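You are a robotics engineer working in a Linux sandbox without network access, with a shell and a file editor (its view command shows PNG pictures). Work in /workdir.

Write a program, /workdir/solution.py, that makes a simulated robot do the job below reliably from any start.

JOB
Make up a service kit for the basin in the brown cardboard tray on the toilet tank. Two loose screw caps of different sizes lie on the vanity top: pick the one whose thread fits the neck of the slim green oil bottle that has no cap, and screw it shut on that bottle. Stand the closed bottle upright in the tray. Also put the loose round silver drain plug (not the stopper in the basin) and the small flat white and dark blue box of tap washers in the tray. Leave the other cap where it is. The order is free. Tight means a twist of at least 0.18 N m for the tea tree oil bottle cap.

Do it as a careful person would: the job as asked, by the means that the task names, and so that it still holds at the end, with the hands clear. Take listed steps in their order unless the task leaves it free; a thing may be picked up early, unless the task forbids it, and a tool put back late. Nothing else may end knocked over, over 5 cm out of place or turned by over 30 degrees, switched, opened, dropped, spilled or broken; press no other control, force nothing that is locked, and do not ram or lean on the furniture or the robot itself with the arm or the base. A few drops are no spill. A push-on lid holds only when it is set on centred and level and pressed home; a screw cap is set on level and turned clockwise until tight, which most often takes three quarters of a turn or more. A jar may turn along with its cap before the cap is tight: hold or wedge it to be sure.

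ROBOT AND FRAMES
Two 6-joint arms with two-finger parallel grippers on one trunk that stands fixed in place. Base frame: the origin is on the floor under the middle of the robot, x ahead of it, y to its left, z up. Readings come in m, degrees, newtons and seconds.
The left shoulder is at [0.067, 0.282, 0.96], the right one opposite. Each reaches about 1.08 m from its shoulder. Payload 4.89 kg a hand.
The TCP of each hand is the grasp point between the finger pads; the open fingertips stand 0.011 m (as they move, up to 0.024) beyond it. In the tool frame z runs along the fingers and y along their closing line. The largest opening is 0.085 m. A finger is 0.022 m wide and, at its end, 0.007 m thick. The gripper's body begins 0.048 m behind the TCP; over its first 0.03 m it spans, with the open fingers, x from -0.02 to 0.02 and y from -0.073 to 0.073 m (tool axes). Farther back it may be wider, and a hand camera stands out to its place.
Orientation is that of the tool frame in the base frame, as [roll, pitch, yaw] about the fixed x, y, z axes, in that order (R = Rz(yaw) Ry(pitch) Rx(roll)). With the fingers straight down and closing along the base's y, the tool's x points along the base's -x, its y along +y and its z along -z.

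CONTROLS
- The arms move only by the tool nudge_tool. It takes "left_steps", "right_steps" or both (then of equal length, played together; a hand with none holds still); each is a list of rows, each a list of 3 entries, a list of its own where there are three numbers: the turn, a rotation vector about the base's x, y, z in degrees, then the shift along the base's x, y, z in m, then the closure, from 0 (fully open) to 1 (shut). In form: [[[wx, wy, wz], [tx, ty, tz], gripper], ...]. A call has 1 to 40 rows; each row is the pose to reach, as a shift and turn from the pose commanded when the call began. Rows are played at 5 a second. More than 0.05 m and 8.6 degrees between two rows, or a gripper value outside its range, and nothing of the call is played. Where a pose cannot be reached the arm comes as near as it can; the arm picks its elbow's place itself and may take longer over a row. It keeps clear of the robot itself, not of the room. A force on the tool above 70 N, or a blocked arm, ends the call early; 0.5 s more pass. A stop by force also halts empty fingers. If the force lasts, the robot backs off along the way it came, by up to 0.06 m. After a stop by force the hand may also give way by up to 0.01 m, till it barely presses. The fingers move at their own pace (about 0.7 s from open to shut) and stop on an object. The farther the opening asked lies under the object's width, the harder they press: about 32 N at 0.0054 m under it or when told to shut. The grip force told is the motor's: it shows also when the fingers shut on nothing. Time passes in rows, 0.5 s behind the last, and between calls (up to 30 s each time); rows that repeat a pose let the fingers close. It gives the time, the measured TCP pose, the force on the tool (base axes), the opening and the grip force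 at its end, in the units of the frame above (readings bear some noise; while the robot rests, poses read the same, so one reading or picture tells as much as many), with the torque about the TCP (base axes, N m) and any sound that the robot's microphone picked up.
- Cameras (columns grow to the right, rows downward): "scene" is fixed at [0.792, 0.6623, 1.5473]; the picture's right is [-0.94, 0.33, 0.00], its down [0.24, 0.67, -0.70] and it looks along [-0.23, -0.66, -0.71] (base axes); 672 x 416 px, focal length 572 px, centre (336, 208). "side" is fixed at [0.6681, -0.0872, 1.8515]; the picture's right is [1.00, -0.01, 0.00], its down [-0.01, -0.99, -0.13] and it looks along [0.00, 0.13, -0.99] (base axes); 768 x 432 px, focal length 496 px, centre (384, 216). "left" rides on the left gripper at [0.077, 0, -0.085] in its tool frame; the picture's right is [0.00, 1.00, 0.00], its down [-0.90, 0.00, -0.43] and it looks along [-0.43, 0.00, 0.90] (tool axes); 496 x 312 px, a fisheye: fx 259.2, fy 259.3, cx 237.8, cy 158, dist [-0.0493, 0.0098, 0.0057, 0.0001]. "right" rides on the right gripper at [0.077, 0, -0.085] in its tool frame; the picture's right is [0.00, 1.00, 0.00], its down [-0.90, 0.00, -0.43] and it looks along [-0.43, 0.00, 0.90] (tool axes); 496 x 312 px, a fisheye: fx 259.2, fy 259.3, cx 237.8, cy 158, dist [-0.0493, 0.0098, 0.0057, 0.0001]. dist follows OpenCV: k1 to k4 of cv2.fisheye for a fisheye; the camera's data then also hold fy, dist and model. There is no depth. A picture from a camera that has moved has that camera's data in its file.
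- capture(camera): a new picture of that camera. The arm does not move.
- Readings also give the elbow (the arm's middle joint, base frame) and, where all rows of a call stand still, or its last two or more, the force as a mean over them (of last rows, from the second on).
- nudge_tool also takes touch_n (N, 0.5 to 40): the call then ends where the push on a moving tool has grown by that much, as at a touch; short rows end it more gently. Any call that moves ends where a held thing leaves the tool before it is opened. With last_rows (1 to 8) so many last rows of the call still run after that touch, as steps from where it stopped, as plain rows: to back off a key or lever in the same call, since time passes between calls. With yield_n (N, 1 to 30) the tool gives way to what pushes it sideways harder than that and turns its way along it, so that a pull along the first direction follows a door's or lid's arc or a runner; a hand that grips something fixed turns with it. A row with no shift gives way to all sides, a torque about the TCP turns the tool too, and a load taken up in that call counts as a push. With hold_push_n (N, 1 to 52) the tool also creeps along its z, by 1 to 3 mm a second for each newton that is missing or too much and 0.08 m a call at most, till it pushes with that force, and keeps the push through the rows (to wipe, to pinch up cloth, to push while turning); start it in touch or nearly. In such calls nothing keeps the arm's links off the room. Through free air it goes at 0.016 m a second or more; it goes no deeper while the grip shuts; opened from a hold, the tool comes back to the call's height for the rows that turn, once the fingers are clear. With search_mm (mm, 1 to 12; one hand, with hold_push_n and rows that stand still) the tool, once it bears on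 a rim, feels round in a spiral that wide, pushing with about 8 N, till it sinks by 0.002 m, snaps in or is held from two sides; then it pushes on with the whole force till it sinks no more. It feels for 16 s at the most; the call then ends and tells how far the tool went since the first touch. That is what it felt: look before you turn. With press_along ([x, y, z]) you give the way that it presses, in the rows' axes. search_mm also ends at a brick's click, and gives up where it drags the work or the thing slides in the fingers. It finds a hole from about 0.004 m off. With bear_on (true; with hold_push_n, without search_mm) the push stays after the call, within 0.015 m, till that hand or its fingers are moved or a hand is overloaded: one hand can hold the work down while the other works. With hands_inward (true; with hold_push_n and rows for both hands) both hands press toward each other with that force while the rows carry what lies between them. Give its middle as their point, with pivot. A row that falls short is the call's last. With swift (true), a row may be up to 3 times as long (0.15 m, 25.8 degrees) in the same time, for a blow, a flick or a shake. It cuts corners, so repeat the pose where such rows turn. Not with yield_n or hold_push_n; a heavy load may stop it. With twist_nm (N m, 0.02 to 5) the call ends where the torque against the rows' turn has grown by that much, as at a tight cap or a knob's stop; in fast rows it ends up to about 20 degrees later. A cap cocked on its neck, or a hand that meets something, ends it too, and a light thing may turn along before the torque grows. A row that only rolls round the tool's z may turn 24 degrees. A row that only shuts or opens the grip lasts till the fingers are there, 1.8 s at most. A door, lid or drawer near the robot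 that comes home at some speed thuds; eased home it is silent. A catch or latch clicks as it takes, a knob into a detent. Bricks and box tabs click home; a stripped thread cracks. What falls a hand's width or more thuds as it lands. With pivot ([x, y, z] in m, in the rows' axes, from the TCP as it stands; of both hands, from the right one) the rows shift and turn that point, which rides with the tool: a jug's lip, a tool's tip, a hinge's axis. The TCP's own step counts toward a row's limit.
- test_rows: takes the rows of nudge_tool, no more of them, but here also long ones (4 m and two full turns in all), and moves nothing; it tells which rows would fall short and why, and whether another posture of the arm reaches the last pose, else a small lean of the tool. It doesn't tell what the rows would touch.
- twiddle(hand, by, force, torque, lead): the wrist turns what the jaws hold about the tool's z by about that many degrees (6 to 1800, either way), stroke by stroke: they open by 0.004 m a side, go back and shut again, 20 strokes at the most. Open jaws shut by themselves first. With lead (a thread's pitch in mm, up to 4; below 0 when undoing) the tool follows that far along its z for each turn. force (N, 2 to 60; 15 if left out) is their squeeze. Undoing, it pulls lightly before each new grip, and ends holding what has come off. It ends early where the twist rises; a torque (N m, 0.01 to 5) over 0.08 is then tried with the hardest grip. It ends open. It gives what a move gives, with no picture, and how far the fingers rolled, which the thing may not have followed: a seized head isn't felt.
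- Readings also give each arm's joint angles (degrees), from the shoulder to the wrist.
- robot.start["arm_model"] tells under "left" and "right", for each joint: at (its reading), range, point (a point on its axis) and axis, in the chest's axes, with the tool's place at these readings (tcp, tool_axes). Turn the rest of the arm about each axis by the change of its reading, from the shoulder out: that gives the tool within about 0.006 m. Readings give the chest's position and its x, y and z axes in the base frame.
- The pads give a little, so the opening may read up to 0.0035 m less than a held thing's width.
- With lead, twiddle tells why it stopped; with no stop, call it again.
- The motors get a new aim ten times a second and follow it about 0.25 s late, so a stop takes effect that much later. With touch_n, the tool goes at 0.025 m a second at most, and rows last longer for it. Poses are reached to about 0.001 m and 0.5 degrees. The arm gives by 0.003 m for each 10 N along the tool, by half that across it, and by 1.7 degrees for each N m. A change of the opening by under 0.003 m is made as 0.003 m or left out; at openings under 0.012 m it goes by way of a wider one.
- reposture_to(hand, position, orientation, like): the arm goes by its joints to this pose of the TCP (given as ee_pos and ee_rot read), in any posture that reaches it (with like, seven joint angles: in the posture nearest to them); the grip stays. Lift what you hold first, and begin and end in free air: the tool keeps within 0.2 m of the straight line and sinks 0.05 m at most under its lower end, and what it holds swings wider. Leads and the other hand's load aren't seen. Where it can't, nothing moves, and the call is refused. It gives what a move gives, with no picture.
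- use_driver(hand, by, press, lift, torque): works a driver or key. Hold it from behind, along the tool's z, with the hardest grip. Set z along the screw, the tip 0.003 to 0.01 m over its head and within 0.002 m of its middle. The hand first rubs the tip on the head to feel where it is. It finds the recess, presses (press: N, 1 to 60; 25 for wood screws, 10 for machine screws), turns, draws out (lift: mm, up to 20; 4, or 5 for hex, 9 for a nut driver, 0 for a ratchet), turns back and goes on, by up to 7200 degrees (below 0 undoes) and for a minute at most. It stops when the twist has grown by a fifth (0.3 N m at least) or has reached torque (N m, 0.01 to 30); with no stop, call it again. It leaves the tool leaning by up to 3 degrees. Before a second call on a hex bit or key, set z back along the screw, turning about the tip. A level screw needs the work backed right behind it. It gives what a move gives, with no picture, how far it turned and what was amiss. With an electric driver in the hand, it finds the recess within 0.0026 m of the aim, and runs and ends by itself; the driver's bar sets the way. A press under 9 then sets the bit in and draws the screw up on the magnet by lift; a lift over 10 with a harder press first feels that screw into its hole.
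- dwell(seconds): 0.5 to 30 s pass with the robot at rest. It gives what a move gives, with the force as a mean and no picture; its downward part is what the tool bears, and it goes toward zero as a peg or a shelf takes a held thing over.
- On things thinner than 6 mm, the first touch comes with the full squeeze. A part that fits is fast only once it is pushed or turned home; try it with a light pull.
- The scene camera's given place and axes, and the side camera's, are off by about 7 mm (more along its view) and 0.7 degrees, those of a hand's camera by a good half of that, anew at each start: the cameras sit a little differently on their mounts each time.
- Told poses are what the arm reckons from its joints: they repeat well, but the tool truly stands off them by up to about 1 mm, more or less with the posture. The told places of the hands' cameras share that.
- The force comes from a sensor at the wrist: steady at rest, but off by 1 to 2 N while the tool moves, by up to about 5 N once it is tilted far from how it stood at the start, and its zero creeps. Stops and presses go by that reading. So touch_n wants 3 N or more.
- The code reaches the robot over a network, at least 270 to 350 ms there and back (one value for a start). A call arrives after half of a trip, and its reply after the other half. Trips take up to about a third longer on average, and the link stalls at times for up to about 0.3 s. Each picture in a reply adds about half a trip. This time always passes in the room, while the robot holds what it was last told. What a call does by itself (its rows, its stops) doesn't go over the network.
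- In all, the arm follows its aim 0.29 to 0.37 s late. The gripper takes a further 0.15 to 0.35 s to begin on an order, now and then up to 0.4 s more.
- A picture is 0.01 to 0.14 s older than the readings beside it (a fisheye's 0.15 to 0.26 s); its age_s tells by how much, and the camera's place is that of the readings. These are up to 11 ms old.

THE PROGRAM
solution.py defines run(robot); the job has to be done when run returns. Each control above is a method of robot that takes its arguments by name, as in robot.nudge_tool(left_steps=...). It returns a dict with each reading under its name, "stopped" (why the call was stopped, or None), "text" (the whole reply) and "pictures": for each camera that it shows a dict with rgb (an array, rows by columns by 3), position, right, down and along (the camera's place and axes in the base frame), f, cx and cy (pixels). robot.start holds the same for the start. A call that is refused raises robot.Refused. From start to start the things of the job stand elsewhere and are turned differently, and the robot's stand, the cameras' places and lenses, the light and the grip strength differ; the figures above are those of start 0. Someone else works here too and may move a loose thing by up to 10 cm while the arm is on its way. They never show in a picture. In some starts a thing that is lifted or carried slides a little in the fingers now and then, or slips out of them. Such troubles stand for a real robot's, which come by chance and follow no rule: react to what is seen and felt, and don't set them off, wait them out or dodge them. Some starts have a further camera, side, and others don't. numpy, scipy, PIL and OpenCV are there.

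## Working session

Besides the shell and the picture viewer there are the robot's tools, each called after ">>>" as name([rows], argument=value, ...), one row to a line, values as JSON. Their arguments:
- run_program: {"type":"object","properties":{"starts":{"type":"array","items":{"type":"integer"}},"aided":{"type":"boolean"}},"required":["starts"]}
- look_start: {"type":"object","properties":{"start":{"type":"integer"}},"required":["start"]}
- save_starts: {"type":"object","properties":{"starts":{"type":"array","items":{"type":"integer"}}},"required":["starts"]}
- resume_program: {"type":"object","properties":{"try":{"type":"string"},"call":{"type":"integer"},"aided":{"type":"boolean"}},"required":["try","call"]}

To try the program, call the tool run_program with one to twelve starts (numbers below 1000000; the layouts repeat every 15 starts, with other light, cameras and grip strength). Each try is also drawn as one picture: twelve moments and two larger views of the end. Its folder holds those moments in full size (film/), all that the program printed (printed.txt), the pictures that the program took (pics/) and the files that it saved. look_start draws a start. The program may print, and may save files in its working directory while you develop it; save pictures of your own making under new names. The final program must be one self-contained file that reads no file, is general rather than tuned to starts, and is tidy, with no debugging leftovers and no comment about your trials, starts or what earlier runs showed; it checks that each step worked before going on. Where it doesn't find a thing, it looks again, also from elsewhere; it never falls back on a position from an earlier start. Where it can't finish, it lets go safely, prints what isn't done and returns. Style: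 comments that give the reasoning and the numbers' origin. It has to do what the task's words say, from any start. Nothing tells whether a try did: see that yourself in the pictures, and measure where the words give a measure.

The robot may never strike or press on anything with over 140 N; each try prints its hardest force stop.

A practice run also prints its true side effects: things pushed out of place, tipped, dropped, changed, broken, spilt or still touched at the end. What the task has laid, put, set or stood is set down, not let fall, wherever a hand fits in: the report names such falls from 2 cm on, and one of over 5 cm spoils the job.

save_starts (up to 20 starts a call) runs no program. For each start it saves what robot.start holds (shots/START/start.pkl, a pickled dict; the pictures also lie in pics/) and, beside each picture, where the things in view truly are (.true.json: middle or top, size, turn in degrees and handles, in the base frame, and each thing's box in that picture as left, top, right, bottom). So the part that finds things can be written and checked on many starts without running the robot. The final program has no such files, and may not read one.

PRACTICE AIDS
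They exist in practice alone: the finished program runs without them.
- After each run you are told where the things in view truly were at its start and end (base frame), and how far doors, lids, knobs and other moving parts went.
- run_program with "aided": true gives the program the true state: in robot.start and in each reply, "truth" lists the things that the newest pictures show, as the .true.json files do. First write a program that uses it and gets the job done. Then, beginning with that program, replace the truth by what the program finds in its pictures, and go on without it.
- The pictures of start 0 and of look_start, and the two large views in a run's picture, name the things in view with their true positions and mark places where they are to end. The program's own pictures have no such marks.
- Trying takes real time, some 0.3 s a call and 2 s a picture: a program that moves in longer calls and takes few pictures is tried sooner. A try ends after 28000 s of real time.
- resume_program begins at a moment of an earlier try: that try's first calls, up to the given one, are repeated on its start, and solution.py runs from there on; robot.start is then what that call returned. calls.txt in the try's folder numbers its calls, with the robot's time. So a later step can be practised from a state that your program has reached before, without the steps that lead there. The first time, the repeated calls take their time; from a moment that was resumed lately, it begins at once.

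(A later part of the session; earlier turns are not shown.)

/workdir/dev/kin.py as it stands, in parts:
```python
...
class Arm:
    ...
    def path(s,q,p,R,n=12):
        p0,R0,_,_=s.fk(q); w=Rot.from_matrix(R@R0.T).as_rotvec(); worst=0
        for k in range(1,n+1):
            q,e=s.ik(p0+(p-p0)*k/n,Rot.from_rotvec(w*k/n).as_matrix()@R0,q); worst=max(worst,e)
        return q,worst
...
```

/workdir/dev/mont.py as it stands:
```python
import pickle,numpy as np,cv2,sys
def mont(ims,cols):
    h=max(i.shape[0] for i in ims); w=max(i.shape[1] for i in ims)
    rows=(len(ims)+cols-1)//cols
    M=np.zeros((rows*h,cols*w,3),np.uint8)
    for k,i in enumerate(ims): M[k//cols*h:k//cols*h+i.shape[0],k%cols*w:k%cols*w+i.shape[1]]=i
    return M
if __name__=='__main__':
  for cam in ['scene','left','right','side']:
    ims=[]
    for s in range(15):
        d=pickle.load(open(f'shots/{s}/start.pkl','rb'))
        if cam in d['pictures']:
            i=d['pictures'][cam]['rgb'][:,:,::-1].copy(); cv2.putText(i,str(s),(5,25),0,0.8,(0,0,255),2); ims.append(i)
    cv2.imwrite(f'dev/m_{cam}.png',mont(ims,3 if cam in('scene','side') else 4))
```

```bash
cd /workdir; cat dev/kin.py; cat dev/showlog.py; cat runs/012_start7/out.txt; cat solution.py | tail -80
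```

```text
import numpy as np,pickle
from scipy.spatial.transform import Rotation as Rot
from base import *
class Arm:
    def __init__(s,start,h):
        m=start['arm_model'][h]; J=[0,1,3,4,5,6]
        s.at=np.array(m['at'])[J]; s.rng=np.array(m['range'])[J]
        s.pt=np.array(m['point'])[J]+start['chest position']; s.ax=np.array(m['axis'])[J]; s.ax/=np.linalg.norm(s.ax,axis=1)[:,None]
        s.tcp=np.array(m['tcp'])+start['chest position']; s.R=np.array(m['tool_axes']).T
    def fk(s,q):
        R=np.eye(3); t=np.zeros(3); P=[];A=[]
        for p,a,d in zip(s.pt,s.ax,np.radians(q-s.at)):
            P.append(R@p+t);A.append(R@a)
            Q=Rot.from_rotvec(a*d).as_matrix(); t=t+R@(p-Q@p); R=R@Q
        return R@s.tcp+t,R@s.R,np.array(P),np.array(A)
    def ik(s,p,R,q):
        q=q.copy()
        for i in range(60):
            p1,R1,P,A=s.fk(q); e=np.r_[p-p1,0.3*Rot.from_matrix(R@R1.T).as_rotvec()]
            if np.linalg.norm(e)<2e-4: break
            J=np.vstack([np.cross(A,p1-P).T,0.3*A.T])
            d=np.degrees(np.linalg.solve(J.T@J+1e-4*np.eye(6),J.T@e)); d*=min(1,15/np.abs(d).max())
            q=np.clip(q+d,s.rng[:,0],s.rng[:,1])
        return q,np.linalg.norm(e)
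    def path(s,q,p,R,n=12):
        p0,R0,_,_=s.fk(q); w=Rot.from_matrix(R@R0.T).as_rotvec(); worst=0
        for k in range(1,n+1):
            q,e=s.ik(p0+(p-p0)*k/n,Rot.from_rotvec(w*k/n).as_matrix()@R0,q); worst=max(worst,e)
        return q,worst
if __name__=='__main__':
    np.set_printoptions(precision=3,suppress=True,linewidth=150)
    st=pickle.load(open('/workdir/shots/0/start.pkl','rb'))
    L=Arm(st,'left'); Rr=Arm(st,'right')
    q0,e=L.path(L.at,np.array([.51,.18,.88]),DOWN); print(q0,e)
    for az in (0,20,40,50,60,70,80):
        q,e=L.path(q0,np.array([.51,.18,.89]),Rz(az)@Ry(90)@DOWN); print(az,q,round(e,4),L.fk(q)[2][2:].round(2).tolist())
    for p in ([.765,.18,.8],[.765,.23,.8],[.765,.28,.8],[.66,.26,.81],[.66,.31,.81]):
      for tilt in (0,15,25,35):
        for yaw in (-90,):
          q,e=Rr.path(Rr.at,np.array(p),Ry(-12)@Rx(tilt)@Rz(yaw)@DOWN); print(p,tilt,yaw,q.round(0),round(e,4))
    for p in ([.875,-.2,.74],[.875,-.07,.74],[.9,-.07,.74],[.875,-.15,.88],[.875,-.15,.97],[.875,-.15,1.03],[.925,-.15,.97]):
        q,e=Rr.path(Rr.at,np.array(p),DOWN); print(p,q.round(0),round(e,4))
import pickle,sys,cv2,numpy as np
from mont import mont
L=pickle.load(open(sys.argv[1],'rb'))
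sel=sys.argv[2].split(',') ; sc=float(sys.argv[3]); cols=int(sys.argv[4])
ims=[]
for k,(tag,c,p,t,r) in enumerate(L):
    if tag in sel or str(k) in sel:
        i=cv2.resize(p['rgb'][:,:,::-1],None,fx=sc,fy=sc,interpolation=cv2.INTER_CUBIC); cv2.putText(i,f'{k} {tag}',(5,25),0,0.8,(0,0,255),2); ims.append(i)
cv2.imwrite('/workdir/dev/v.png',mont(ims,cols))
('s', [0.48, 0.15, 0.79], -90.0, 0)
('g', [0.48, 0.15, 0.79], -90.0, 0)
('d', [0.478, 0.126, 0.79], 23.0, 87)
('r', [0.478, 0.126, 0.79], 23.0, 87)
('g', [0.477, 0.13, 0.79], 7.0, 90)
('d', [0.478, 0.121, 0.792], -40.0, 17)
('r', [0.476, 0.125, 0.79], -41.0, 0)
r [0.48 0.15 0.84] at [0.4795 0.1496 0.84  ] re 0.3 None F [1.4, -0.4, 0.5] w 0.0401 0.0
r [0.48   0.1885 0.835 ] at [0.4798 0.1887 0.8351] re 0.47 None F [0.6, -0.8, 0.7] w 0.0401 0.1
r [0.48  0.15  0.835] at [0.4808 0.1502 0.8353] re 0.66 None F [1.0, -0.4, -0.4] w 0.0401 0.2
r [0.48  0.15  0.835] at [0.4801 0.1503 0.8347] re 0.51 None F [1.3, 0.2, 0.1] w 0.0401 0.0
r [0.48   0.1173 0.8443] at [0.48   0.117  0.8441] re 0.2 None F [0.3, 0.1, 0.0] w 0.0401 0.0
r [0.48   0.1413 0.8094] at [0.4792 0.1411 0.8099] re 0.14 None F [0.1, 0.2, 1.6] w 0.0401 0.0
r [0.4792 0.1411 0.8099] at [0.4792 0.1408 0.8095] re 0.1 None F [1.0, -0.1, 1.4] w 0.0196 43.8
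r [0.4792 0.1408 0.8295] at [0.4797 0.1418 0.8291] re 0.1 stopped in row 1 (right hand): the held thing left the tool; the commanded pose is now the measured one F [0.8, -0.9, 1.1] w 0.0 34.5
r [0.48   0.1607 0.8279] at [0.4794 0.1607 0.8281] re 0.28 None F [0.4, -1.4, 0.7] w 0.0 34.5
r [0.48   0.1607 0.7969] at [0.4795 0.1608 0.8088] re 0.36 stopped in row 1 (right hand): the force on the tool changed by as much as was asked; the commanded pose now lies on the row's line, as far along as the tool got F [-0.2, -1.1, -0.1] w 0.0 34.2
r [0.4795 0.1608 0.8088] at [0.4797 0.1608 0.8093] re 0.14 None F [0.2, -1.7, -0.2] w 0.0401 0.0
r [0.4797 0.1608 0.8493] at [0.48   0.1609 0.8495] re 0.1 None F [0.5, -0.9, 0.2] w 0.0401 0.1
r [0.478  0.1645 0.835 ] at [0.4775 0.1637 0.8348] re 0.36 None F [0.0, -1.0, 0.6] w 0.0401 0.0
r [0.478 0.126 0.835] at [0.4776 0.1264 0.8345] re 0.32 None F [-0.1, -0.7, -0.3] w 0.0401 0.1
r [0.478 0.126 0.835] at [0.4784 0.1255 0.8355] re 0.39 None F [1.3, -0.3, 0.3] w 0.0401 0.1
r [0.478  0.0933 0.8443] at [0.4781 0.0931 0.8445] re 0.1 None F [0.7, 0.0, 1.3] w 0.0401 0.1
r [0.478  0.1173 0.8094] at [0.4774 0.1177 0.8091] re 0.2 None F [1.0, 0.2, 1.3] w 0.0401 0.1
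r [0.4774 0.1177 0.8091] at [0.4779 0.1175 0.8099] re 0.1 None F [1.0, -0.7, 4.2] w 0.0196 43.7
r [0.4779 0.1175 0.8299] at [0.4774 0.1173 0.8289] re 0.0 None F [0.9, -1.1, 0.4] w 0.0196 43.7
r [0.478  0.1367 0.8279] at [0.4782 0.137  0.8283] re 0.34 None F [0.5, -1.0, -0.1] w 0.0196 43.5
r [0.478  0.1367 0.7969] at [0.4778 0.1374 0.8093] re 0.08 stopped in row 1 (right hand): the force on the tool changed by as much as was asked; the commanded pose now lies on the row's line, as far along as the tool got F [0.3, -1.4, 0.5] w 0.0196 44.0
r [0.4778 0.1374 0.8093] at [0.4778 0.1375 0.8093] re 0.0 None F [0.3, -0.8, -0.4] w 0.0405 0.1
r [0.4778 0.1375 0.8493] at [0.4786 0.1371 0.8493] re 0.1 None F [0.1, -1.3, -0.5] w 0.0405 0.1
r [0.476  0.1635 0.835 ] at [0.4761 0.1639 0.8351] re 0.25 None F [0.0, -0.5, 0.4] w 0.0405 0.1
r [0.476 0.125 0.835] at [0.4763 0.1241 0.8346] re 0.22 None F [0.6, -0.6, 0.5] w 0.0405 0.0
r [0.476 0.125 0.835] at [0.4757 0.1253 0.8352] re 0.45 None F [0.3, -0.1, 0.5] w 0.0405 0.0
import numpy as np, cv2, pickle
from scipy.spatial.transform import Rotation as Rot
def Rz(a): return Rot.from_euler('z',a,degrees=True).as_matrix()
def Ry(a): return Rot.from_euler('y',a,degrees=True).as_matrix()
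def Rx(a): return Rot.from_euler('x',a,degrees=True).as_matrix()
DOWN=np.diag([-1.,1.,-1.])
class Bot:
    def __init__(s,robot):
        s.r=robot; s.last=robot.start; s.grip={'left':0.,'right':0.}; s.log=[]
    def pose(s,h):
        return np.array(s.last[h+'_ee_pos']),Rot.from_euler('xyz',s.last[h+'_ee_rot'],degrees=True).as_matrix()
    def go(s,h,p=None,R=None,g=None,step=0.04,turn=8,hold=0,**kw):
        p0,R0=s.pose(h)
        p=p0 if p is None else np.array(p,float); R=R0 if R is None else R
        if g is not None: s.grip[h]=g
        w=Rot.from_matrix(R@R0.T).as_rotvec(degrees=True); d=p-p0
        n=max(1,int(np.ceil(max(np.linalg.norm(d)/step,np.linalg.norm(w)/turn))))
        rows=[[list(map(float,w*k/n)),list(map(float,d*k/n)),float(s.grip[h])] for k in range(1,n+1)]
        rows+= [rows[-1]]*hold
        s.last=s.r.nudge_tool(**{h+'_steps':rows},**kw)
        p1,R1=s.pose(h)
        print(h[0],np.round(p,4),'at',p1,'re',round(float(Rot.from_matrix(R@R1.T).magnitude()*57.3),2),s.last['stopped'],'F',s.last[h+'_wrist_force'],'w',s.last[h+'_gripper_width'],s.last[h+'_grip_force'])
        return s.last
    def snap(s,c,tag=''):
        r=s.r.capture(camera=c); s.log.append((tag,c,r['pictures'][c],r.get('truth'),dict((k,v) for k,v in s.last.items() if k!='pictures')))
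        return r['pictures'][c]
    def save(s): pickle.dump(s.log,open('log.pkl','wb'))
    def tr(s,c,tag=''):
        s.snap(c,tag)
        for t in s.log[-1][3]:
            if any(k in t['name'] for k in('tea','plug','washer')): print('   T',tag,t['name'],t.get('centre'),t.get('yaw'),t.get('tilt'),t.get('foot_top_z'),{k:v for k,v in t.items() if k not in('name','centre','yaw','tilt','foot_top_z','box','size')})
def G(w): return float(np.clip(1-w/0.085,0,1))
def brief(r,h): print([l for l in r['text'].split('\n') if not l.startswith(('chest','left_e','right_e','left_j','right_j'))])
def run(robot):
    import io,contextlib
    out=[]; b=Bot(robot); b.grip={'left':1.,'right':G(0.04)}; o=io.StringIO()
    try:
        with contextlib.redirect_stdout(o): body(b,robot,out)
    finally: b.save(); open('out.txt','w').write('\n'.join(map(str,out))+'\n'+o.getvalue())
def body(b,robot,out):
    def cap():
        t=[t for t in b.log[-1][3] if t['name']=='tea tree oil bottle cap'][0]; out.append((b.log[-1][0],t['centre'],t['yaw'],t['tilt'])); return np.array(t['centre']),t
    b.snap('right','s'); c,t=cap(); Z=np.array([0,0,1.])
    RR=Rz(90)@DOWN
    b.go('right',c+0.05*Z,RR)
    def looks(tag):
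        b.go('right',c+0.045*Z-0.077*RR[:,0]*0.5,RR); b.snap('right',tag+'top')
        b.go('right',c+0.045*Z,RR); b.snap('right',tag+'A')
        b.go('right',c+0.045*Z,Rz(90)@Ry(-20)@DOWN); b.snap('right',tag+'A20')
    looks('side')
    for k in range(2):
        R1=Rz(90)@Ry(-33)@DOWN; R2=Rz(90)@Ry(42)@DOWN
        b.go('right',c+0.004*Z-0.06*R1[:,2],R1); b.go('right',c+0.006*Z-0.016*R1[:,2],R1,touch_n=5); b.go('right',g=1); b.snap('right','g'); cap()
        p=b.pose('right')[0]; b.go('right',p+0.02*Z); b.go('right',c+0.026*Z-0.016*R2[:,2],R2); b.go('right',c-0.016*R2[:,2]-0.005*Z,R2,touch_n=4); b.snap('right','d'); cap()
        b.go('right',g=G(0.04)); b.go('right',b.pose('right')[0]+0.04*Z); b.snap('right','r'); c,t=cap()
        if abs(c[1]-0.15)>0.05 or abs(c[0]-0.48)>0.05: return
        looks(f'k{k}')
```

```bash
cd /workdir; python dev/showlog.py runs/012_start7/log.pkl sidetop,sideA,sideA20,k0top,k0A,k0A20,k1top,k1A,k1A20 1 3
```

```text
(no output)
```

View /workdir/dev/v.png

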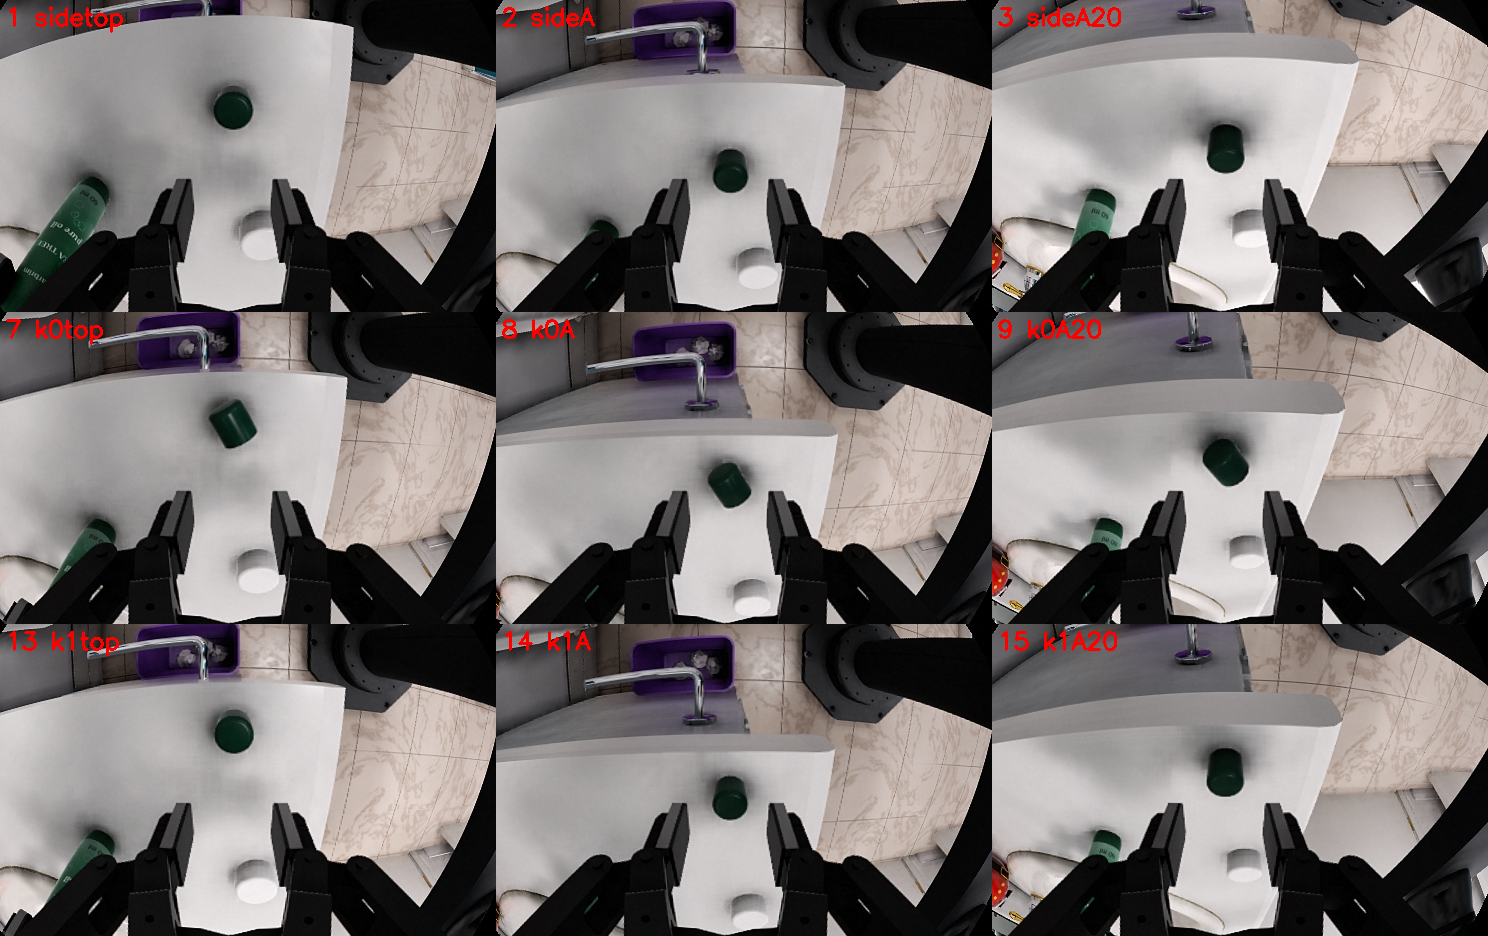

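```bash
cd /workdir; cat > dev/multi.py <<'E'
import pickle,sys,cv2,numpy as np,glob
from mont import mont
tags=sys.argv[1].split(','); sc=float(sys.argv[2]); cols=int(sys.argv[3])
runs=sys.argv[4:] or sorted(glob.glob('runs/00[67]_*'))
ims=[]
for r in runs:
    L=pickle.load(open(r+'/log.pkl','rb'))
    for tg in tags:
      for k,(tag,c,p,t,rr) in enumerate(L):
        if tag==tg:
            i=cv2.resize(p['rgb'][:,:,::-1],None,fx=sc,fy=sc,interpolation=cv2.INTER_CUBIC); cv2.putText(i,f'{r[5:]} {k} {tag}',(5,20),0,0.6,(0,0,255),2); ims.append(i); break
cv2.imwrite('/workdir/dev/v.png',mont(ims,cols))
E
python dev/multi.py survey 1 4
```

```text
(no output)
```

View /workdir/dev/v.png

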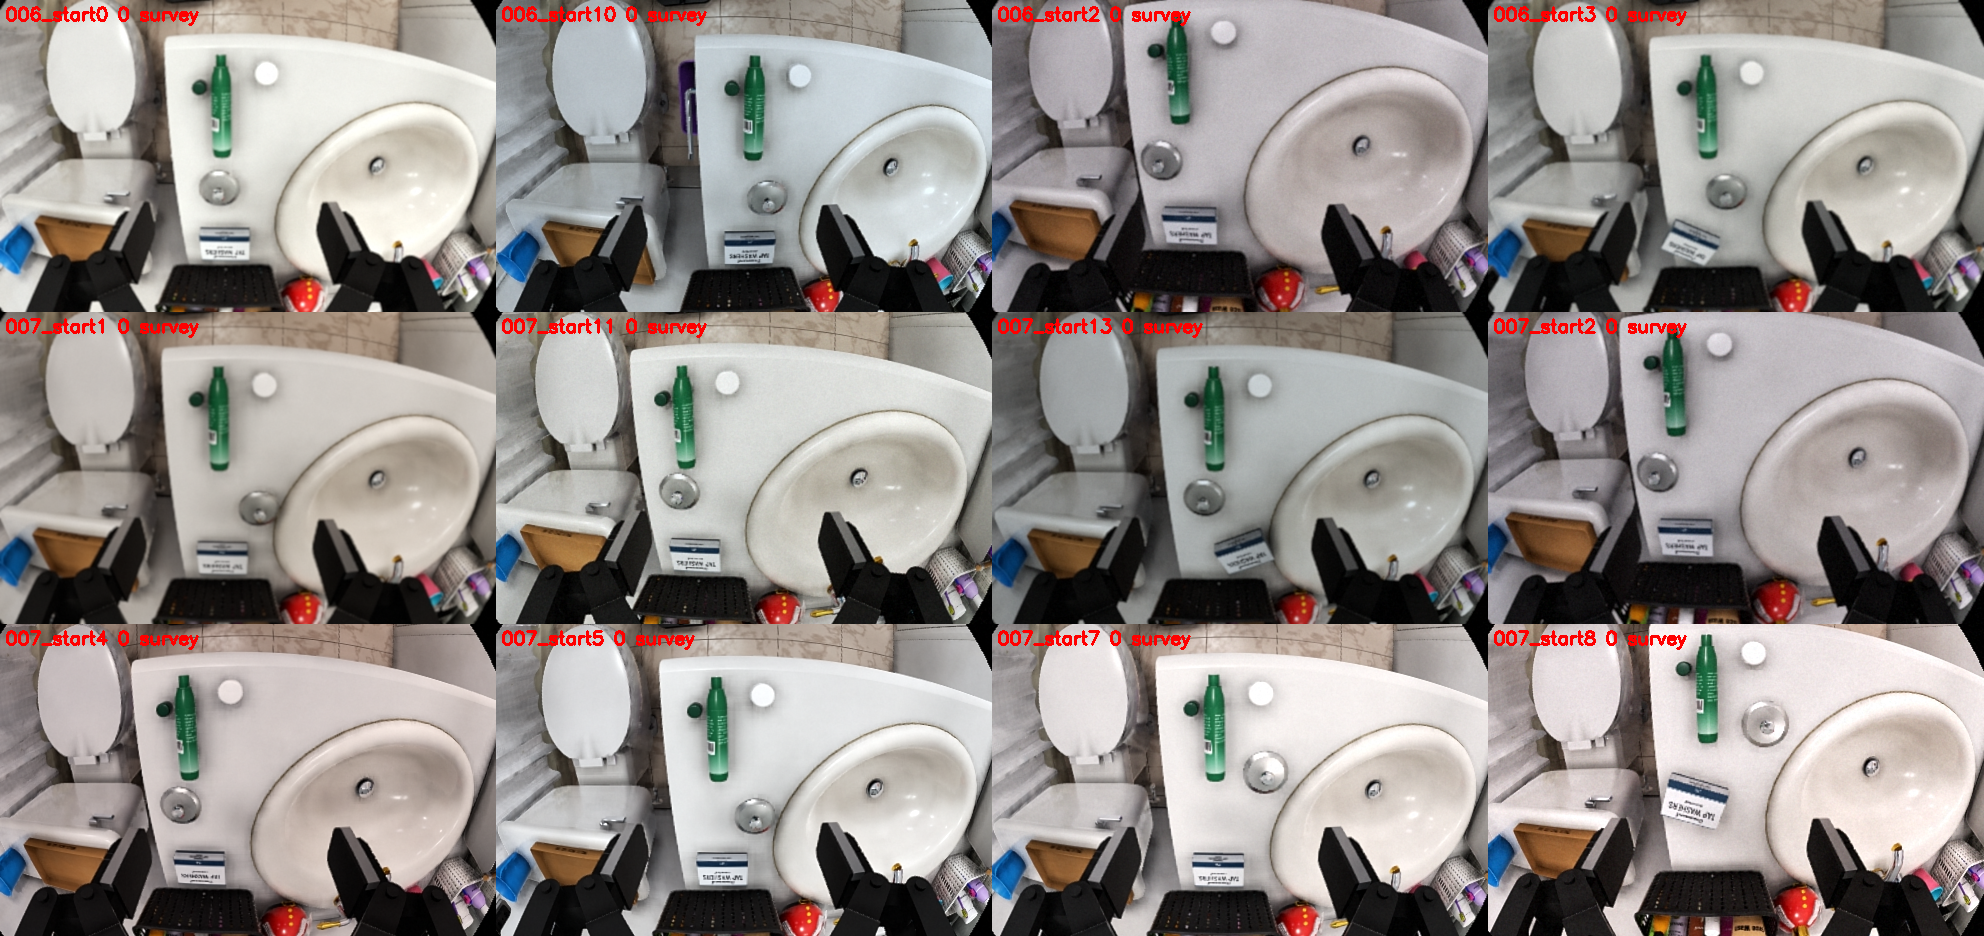

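```bash
cd /workdir; python dev/multi.py tray,rsurvey,plug,plug2,pluggrip,plugover,plugdone,box,box2,boxgrip,boxlift,boxover,boxdone,bot,bot2,botgrip 1 4 runs/007_start13
```

```text
(no output)
```

View /workdir/dev/v.png

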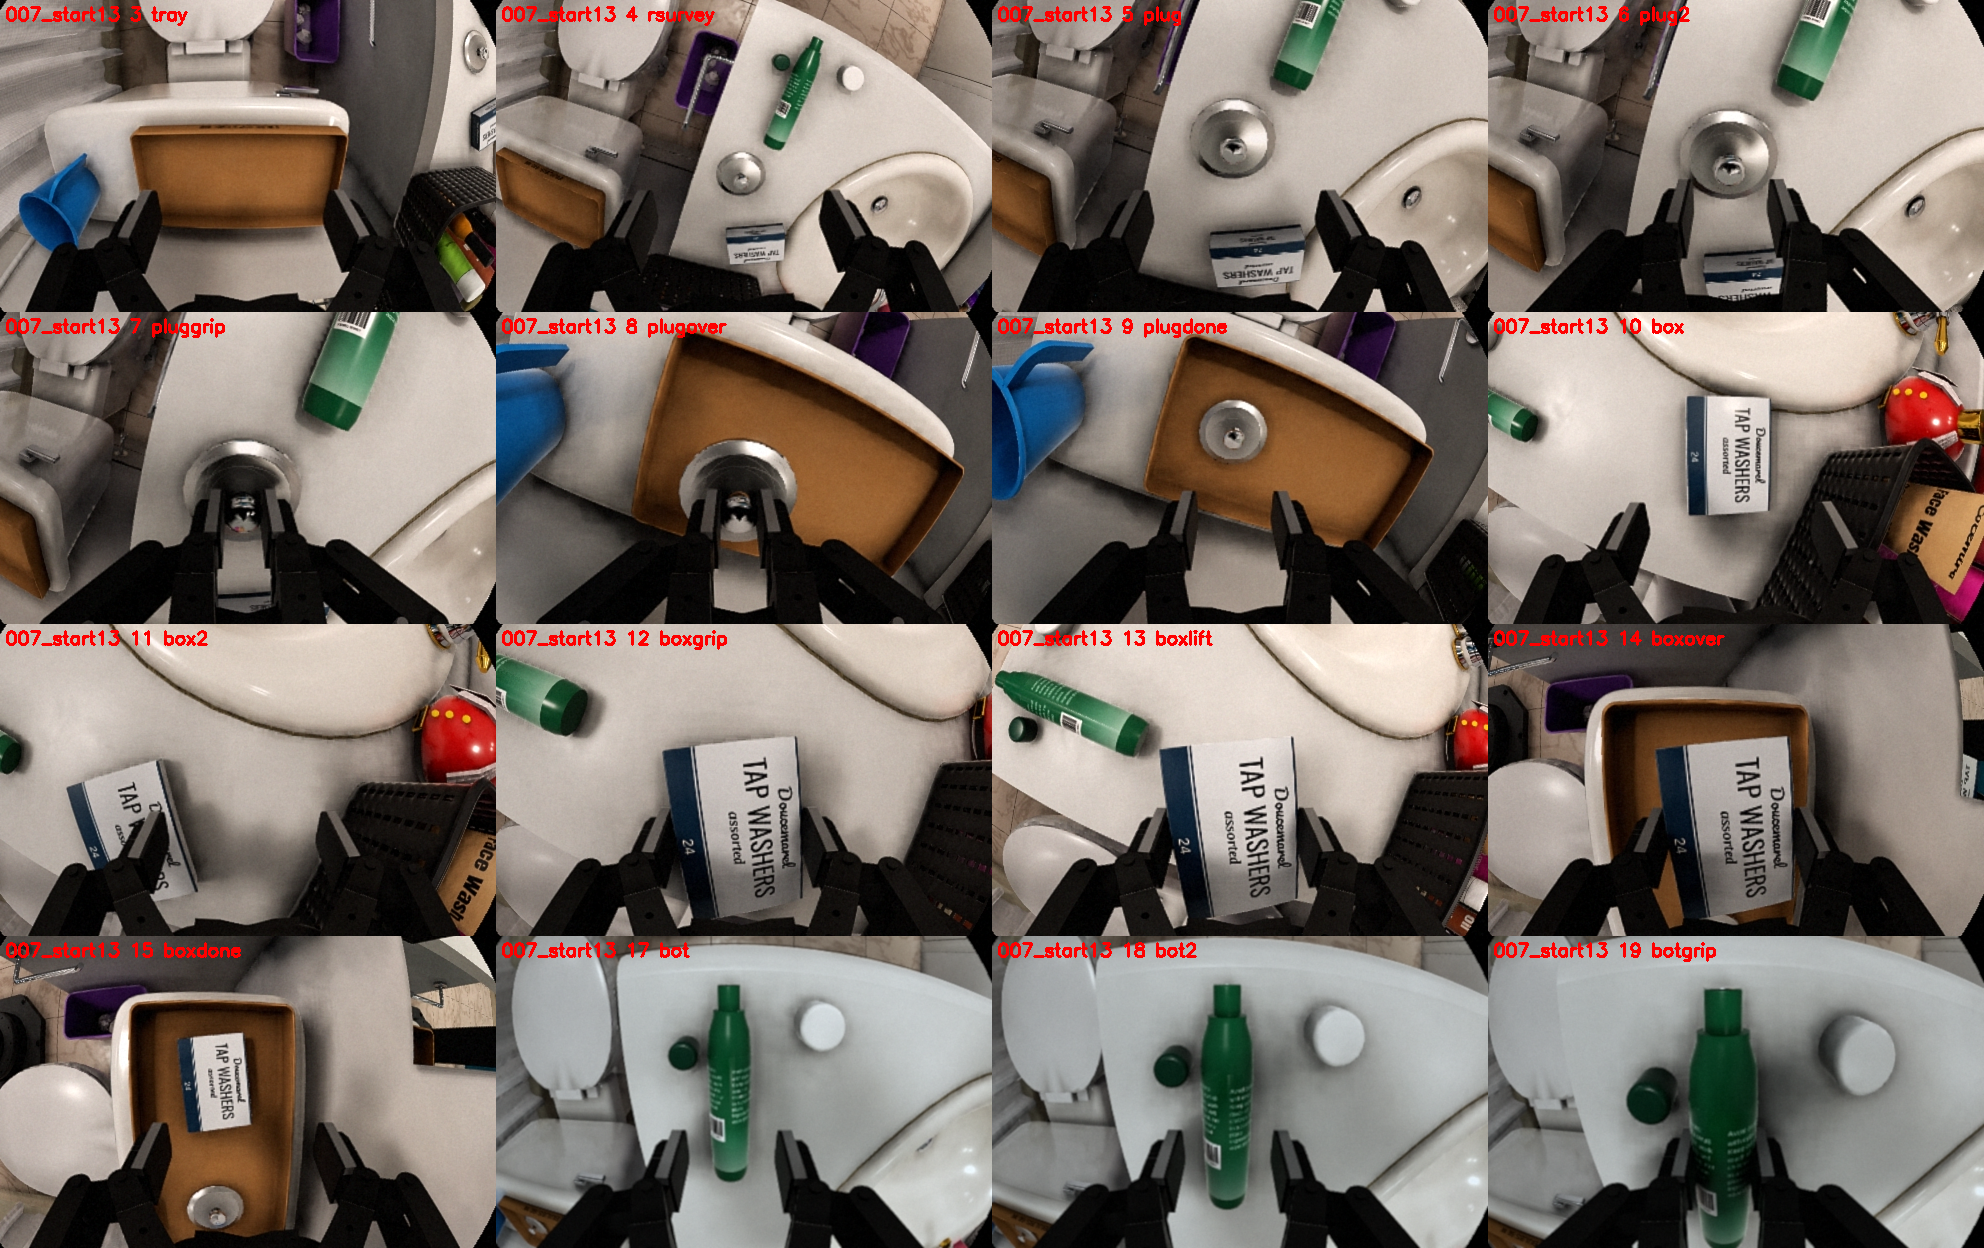

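```bash
cd /workdir; python - <<'E'
import pickle
L=pickle.load(open('runs/007_start11/log.pkl','rb'))
print([(k,l[0],l[1][0]) for k,l in enumerate(L)])
E
python dev/showlog.py runs/007_start11/log.pkl erect,cap0,cap,cap2,capgrip,caplift,over,touch,search,tight,hang,botover,botdown,botdone,final 1 4
```

```text
[(0, 'survey', 'l'), (1, 'cal0', 'l'), (2, 'cal1', 'l'), (3, 'tray', 'r'), (4, 'rsurvey', 'r'), (5, 'plug', 'r'), (6, 'plug2', 'r'), (7, 'pluggrip', 'r'), (8, 'plugover', 'r'), (9, 'plugdone', 'r'), (10, 'box', 'r'), (11, 'box2', 'r'), (12, 'boxgrip', 'r'), (13, 'boxlift', 'r'), (14, 'boxover', 'r'), (15, 'boxdone', 'r'), (16, 'survey2', 'l'), (17, 'bot', 'l'), (18, 'bot2', 'l'), (19, 'botgrip', 'l'), (20, 'erect', 'l'), (21, 'cap0', 'r'), (22, 'cap', 'r'), (23, 'cap2', 'r'), (24, 'capgrip', 'r'), (25, 'caplift', 'r'), (26, 'over', 'r'), (27, 'over', 'l'), (28, 'over', 'r'), (29, 'over', 'l'), (30, 'touch', 'l'), (31, 'search', 'l'), (32, 'tight', 'l'), (33, 'tight', 'r'), (34, 'hang', 'l'), (35, 'hang', 'l'), (36, 'hang', 'r'), (37, 'botover', 'r'), (38, 'botdown', 'r'), (39, 'botdone', 'r'), (40, 'final', 'r')]
```

View /workdir/dev/v.png

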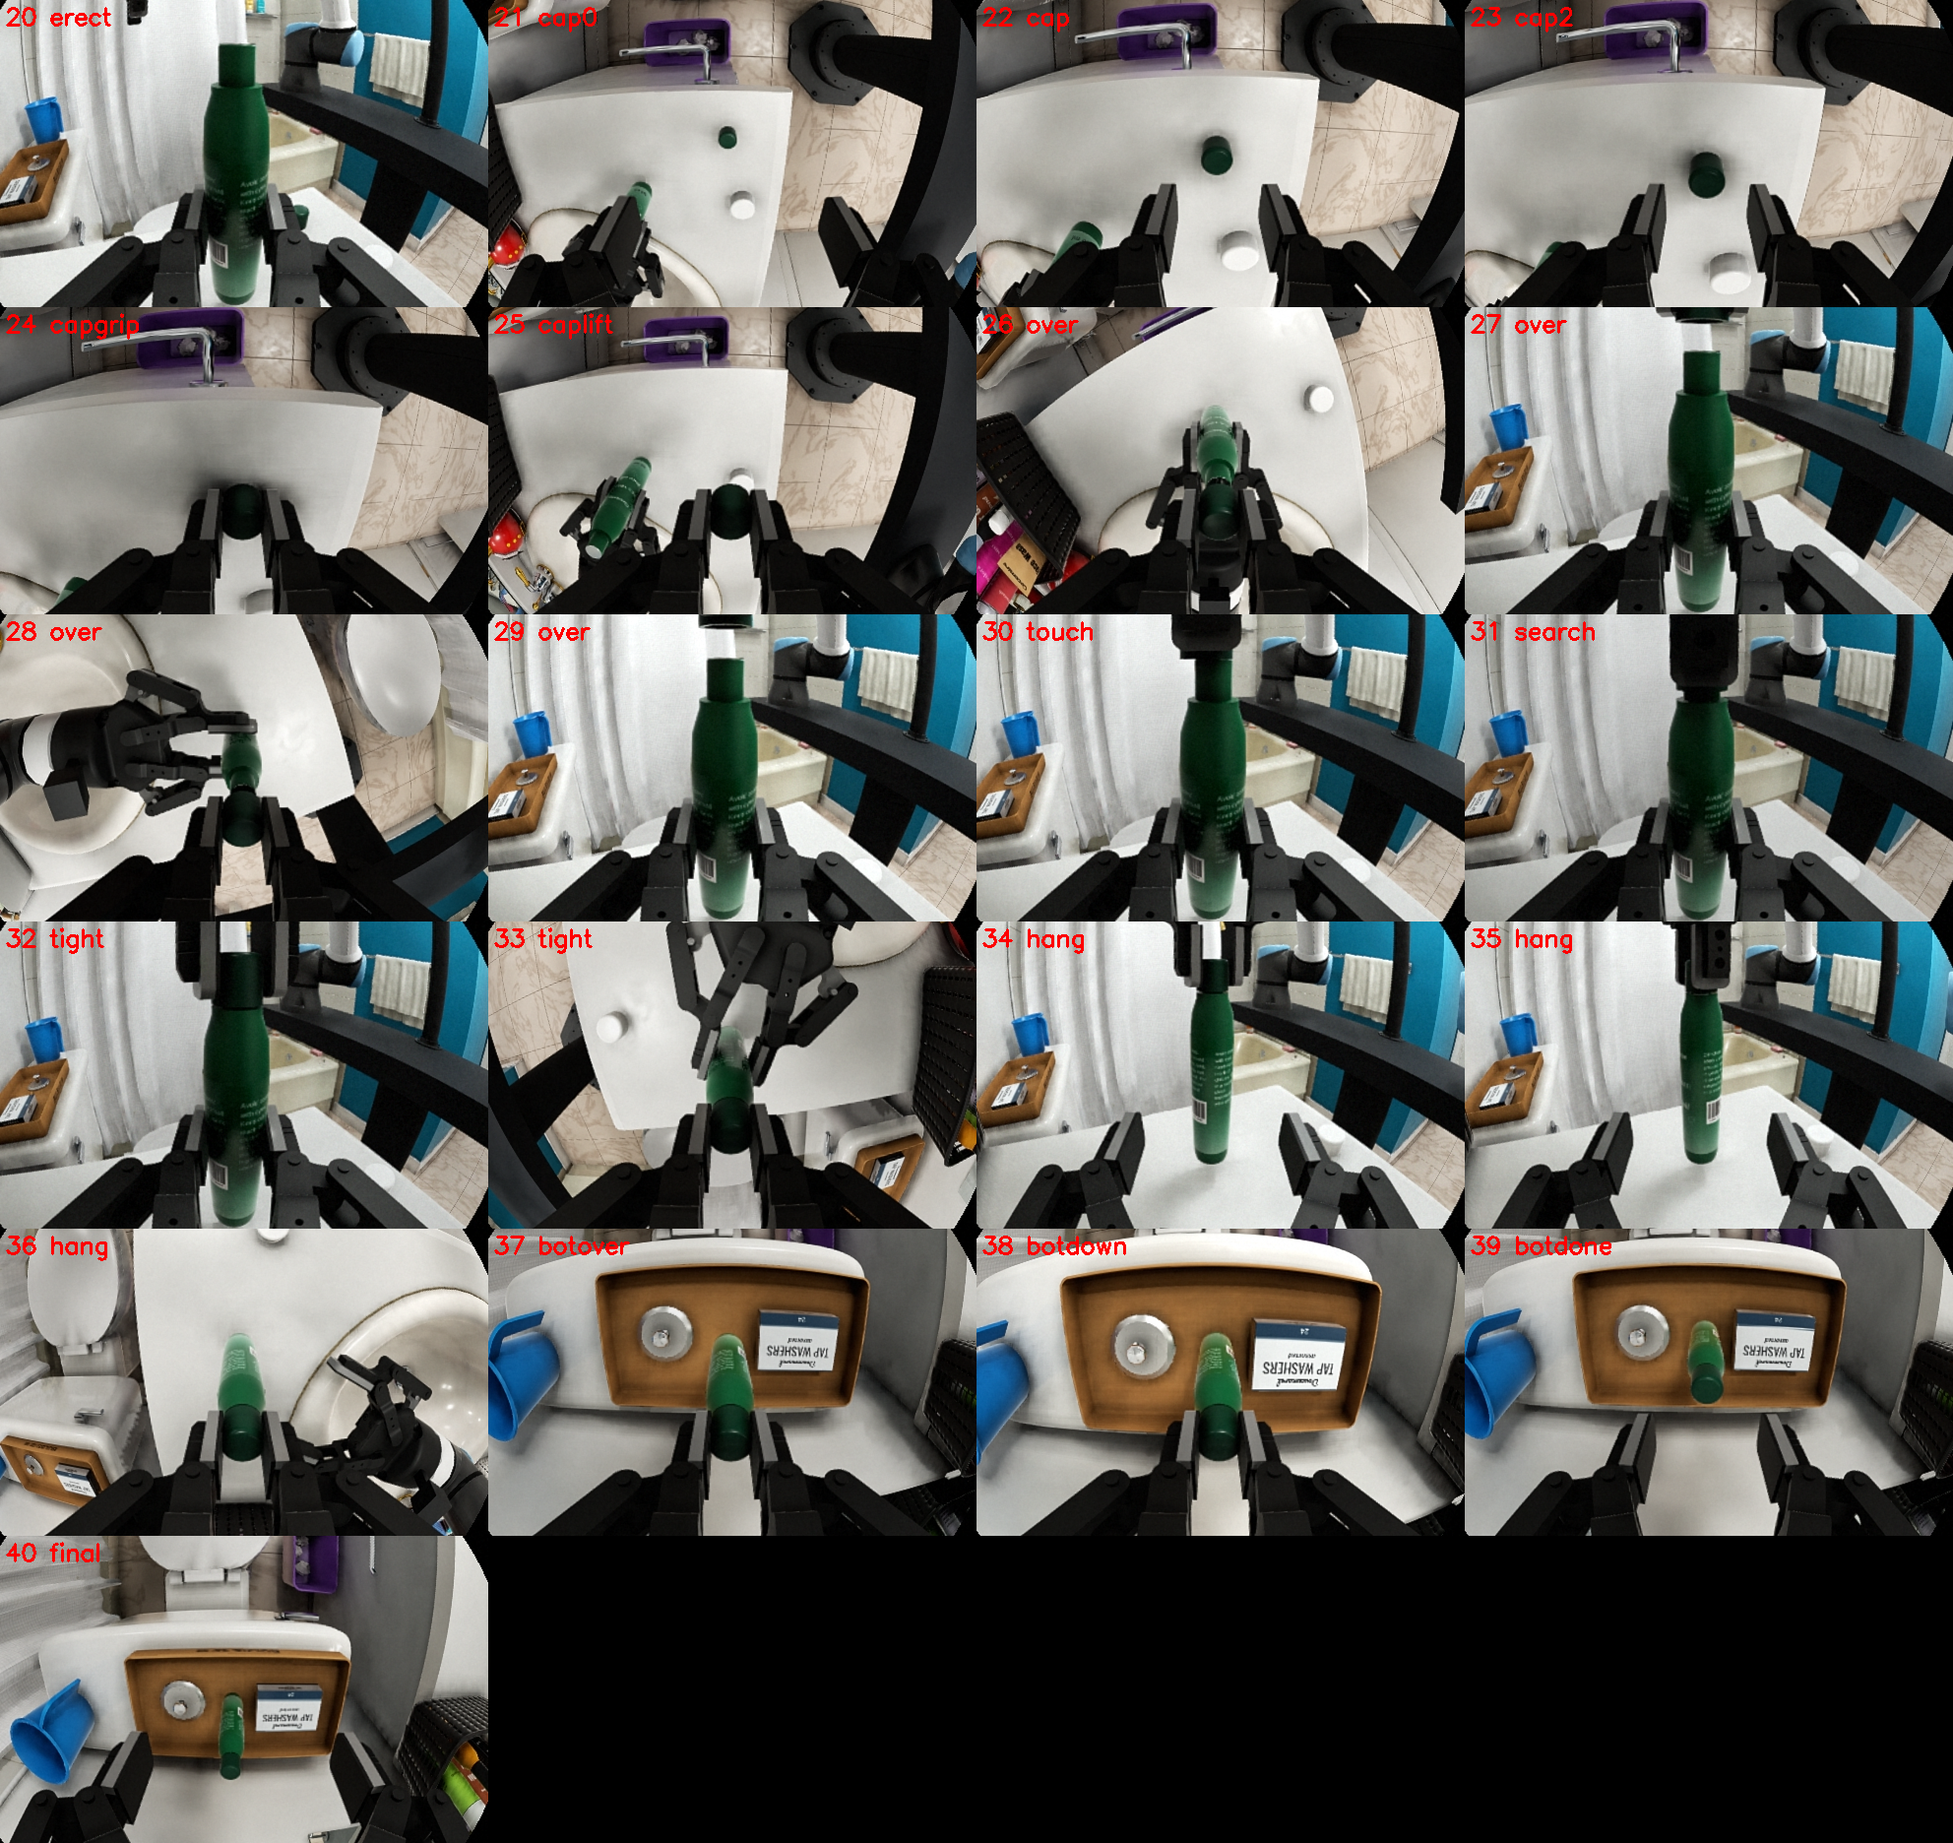

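```bash
cd /workdir; python - <<'E'
import pickle,cv2,numpy as np,sys
sys.path.insert(0,'dev')
from mont import mont
ims=[]
for r,k in (('007_start11',22),('007_start13',17),('007_start1',22),('007_start8',22)):
    L=pickle.load(open(f'runs/{r}/log.pkl','rb')); p=L[k][2]
    im=p['rgb'][150:312,120:370,::-1]; im=(255*(im/255.)**0.6).astype(np.uint8)
    ims.append(cv2.resize(im,None,fx=3.5,fy=3.5,interpolation=cv2.INTER_CUBIC))
    print(r,L[k][0],p['f'],p['fy'],p['cx'],p['cy'],p['dist'],p['rgb'].shape)
cv2.imwrite('dev/v.png',mont(ims,2))
st=pickle.load(open('shots/0/start.pkl','rb')); print(st['arm_model']['right']['range'], st['arm_model']['left']['range'])
print([t for t in L[0][3] if any(k in t['name'] for k in ('tea','plug','washer','tray','mouth','bask'))])
for s in range(20):
    st=pickle.load(open(f'shots/{s}/start.pkl','rb')); print(s,st['left_ee_pos'],st['right_ee_pos'],st['left_ee_rot'],st['right_ee_rot'],[ (c,st['pictures'][c]['rgb'].shape[:2],round(st['pictures'][c]['f'])) for c in ('left','right')])
E
```

```text
007_start11 cap 259.2 259.3 237.8 158.0 [-0.0493  0.0098  0.0057  0.0001] (312, 496, 3)
007_start13 bot 259.2 259.3 237.8 158.0 [-0.0493  0.0098  0.0057  0.0001] (312, 496, 3)
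007_start1 cap 259.2 259.3 237.8 158.0 [-0.0493  0.0098  0.0057  0.0001] (312, 496, 3)
007_start8 cap 259.2 259.3 237.8 158.0 [-0.0493  0.0098  0.0057  0.0001] (312, 496, 3)
[[-170.0, 170.0], [-95.0, 112.0], [0.0, 0.0], [2.0, 164.0], [-66.0, 273.0], [-170.0, 170.0], [-175.0, 175.0]] [[-170.0, 170.0], [-95.0, 112.0], [0.0, 0.0], [2.0, 164.0], [-66.0, 273.0], [-170.0, 170.0], [-175.0, 175.0]]
[{'name': 'tea tree oil bottle', 'centre': [0.458, 0.18, 0.794], 'size': [0.028, 0.028, 0.145], 'yaw': -90.0, 'tilt': 90, 'foot_top_z': [0.78, 0.808]}, {'name': 'plug', 'centre': [0.509, 0.26, 0.793], 'size': [0.068, 0.068, 0.027], 'yaw': -84.0, 'tilt': 0, 'foot_top_z': [0.78, 0.807], 'handles': [[0.509, 0.26, 0.802]]}, {'name': 'bulb tray', 'top': [0.825, -0.2, 0.723], 'size': [0.26, 0.13], 'yaw': -90.0}, {'name': 'tap washer box', 'centre': [0.627, 0.156, 0.792], 'size': [0.09, 0.065, 0.025], 'yaw': -108.0, 'tilt': 0, 'foot_top_z': [0.78, 0.805]}, {'name': 'tea tree oil bottle cap', 'centre': [0.43, 0.15, 0.79], 'size': [0.021, 0.02, 0.02], 'yaw': -90.0, 'tilt': 0, 'foot_top_z': [0.78, 0.8]}, {'name': 'mouthwash bottle cap', 'centre': [0.41, 0.24, 0.79], 'size': [0.035, 0.032, 0.02], 'yaw': -90.0, 'tilt': 0, 'foot_top_z': [0.78, 0.8]}]
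0 [0.547, 0.3093, 1.0589] [0.5462, -0.1247, 1.048] [-180.0, 0.1, -180.0] [180.0, 0.0, -180.0] [('left', (312, 496), 259), ('right', (312, 496), 259)]
1 [0.4831, 0.3426, 1.0018] [0.6612, -0.2308, 1.0124] [-179.9, 0.0, 179.9] [180.0, 0.0, 179.9] [('left', (312, 496), 259), ('right', (312, 496), 259)]
2 [0.6777, 0.3646, 1.0047] [0.5837, -0.2555, 1.0283] [180.0, 0.0, -180.0] [180.0, 0.0, 180.0] [('left', (312, 496), 259), ('right', (312, 496), 259)]
3 [0.636, 0.353, 1.0361] [0.6332, -0.1372, 1.0272] [180.0, 0.0, 180.0] [180.0, 0.0, 179.9] [('left', (312, 496), 259), ('right', (312, 496), 259)]
4 [0.6193, 0.2982, 1.0377] [0.52, -0.2086, 1.028] [-180.0, 0.0, 180.0] [-180.0, 0.0, -180.0] [('left', (312, 496), 259), ('right', (312, 496), 259)]
5 [0.6668, 0.4318, 1.0209] [0.6364, -0.1248, 1.0375] [180.0, 0.0, -180.0] [180.0, 0.0, 180.0] [('left', (312, 496), 259), ('right', (312, 496), 259)]
6 [0.4984, 0.3444, 1.0844] [0.6315, -0.1576, 1.0418] [-179.9, 0.0, 179.9] [-180.0, 0.0, 180.0] [('left', (312, 496), 259), ('right', (312, 496), 259)]
7 [0.6032, 0.3285, 0.985] [0.5446, -0.131, 1.0588] [180.0, 0.1, 179.9] [-180.0, 0.0, -180.0] [('left', (312, 496), 259), ('right', (312, 496), 259)]
8 [0.6057, 0.4469, 1.093] [0.541, -0.1484, 1.0842] [-179.9, -0.1, 179.9] [179.8, -0.1, 179.9] [('left', (312, 496), 259), ('right', (312, 496), 259)]
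9 [0.6823, 0.3892, 1.031] [0.6605, -0.1853, 0.9906] [180.0, 0.0, 180.0] [-180.0, 0.0, 180.0] [('left', (312, 496), 259), ('right', (312, 496), 259)]
10 [0.586, 0.4467, 1.0487] [0.5361, -0.1646, 1.0573] [-180.0, 0.0, -180.0] [-180.0, 0.1, 180.0] [('left', (312, 496), 259), ('right', (312, 496), 259)]
11 [0.7049, 0.3151, 1.0276] [0.6859, -0.3257, 1.0124] [-180.0, 0.0, 180.0] [-180.0, 0.0, -180.0] [('left', (312, 496), 259), ('right', (312, 496), 259)]
12 [0.6007, 0.341, 1.091] [0.6147, -0.1704, 1.0444] [180.0, 0.0, -180.0] [-180.0, 0.0, -180.0] [('left', (312, 496), 259), ('right', (312, 496), 259)]
13 [0.5576, 0.2567, 1.09] [0.6638, -0.2481, 1.0276] [-179.9, 0.1, 179.9] [180.0, 0.0, -180.0] [('left', (312, 496), 259), ('right', (312, 496), 259)]
14 [0.6454, 0.2943, 1.0928] [0.5422, -0.1446, 1.0348] [-180.0, -0.1, 179.9] [-180.0, 0.1, 179.9] [('left', (312, 496), 259), ('right', (312, 496), 259)]
15 [0.6416, 0.3894, 0.988] [0.6641, -0.1476, 0.9995] [180.0, 0.0, 180.0] [-180.0, 0.0, -180.0] [('left', (312, 496), 259), ('right', (312, 496), 259)]
16 [0.5656, 0.3184, 1.0328] [0.5521, -0.0915, 1.0722] [-180.0, 0.0, 179.9] [179.9, 0.0, -180.0] [('left', (312, 496), 259), ('right', (312, 496), 259)]
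17 [0.5902, 0.2888, 1.0672] [0.539, -0.155, 1.0664] [180.0, 0.0, 180.0] [179.9, 0.1, 179.9] [('left', (312, 496), 259), ('right', (312, 496), 259)]
18 [0.6611, 0.298, 1.0474] [0.5503, -0.1058, 1.0637] [-180.0, 0.2, -179.9] [179.9, 0.0, -180.0] [('left', (312, 496), 259), ('right', (312, 496), 259)]
19 [0.6275, 0.3502, 1.0835] [0.5358, -0.1651, 1.005] [-179.9, 0.0, 180.0] [180.0, 0.1, -179.9] [('left', (312, 496), 259), ('right', (312, 496), 259)]
```

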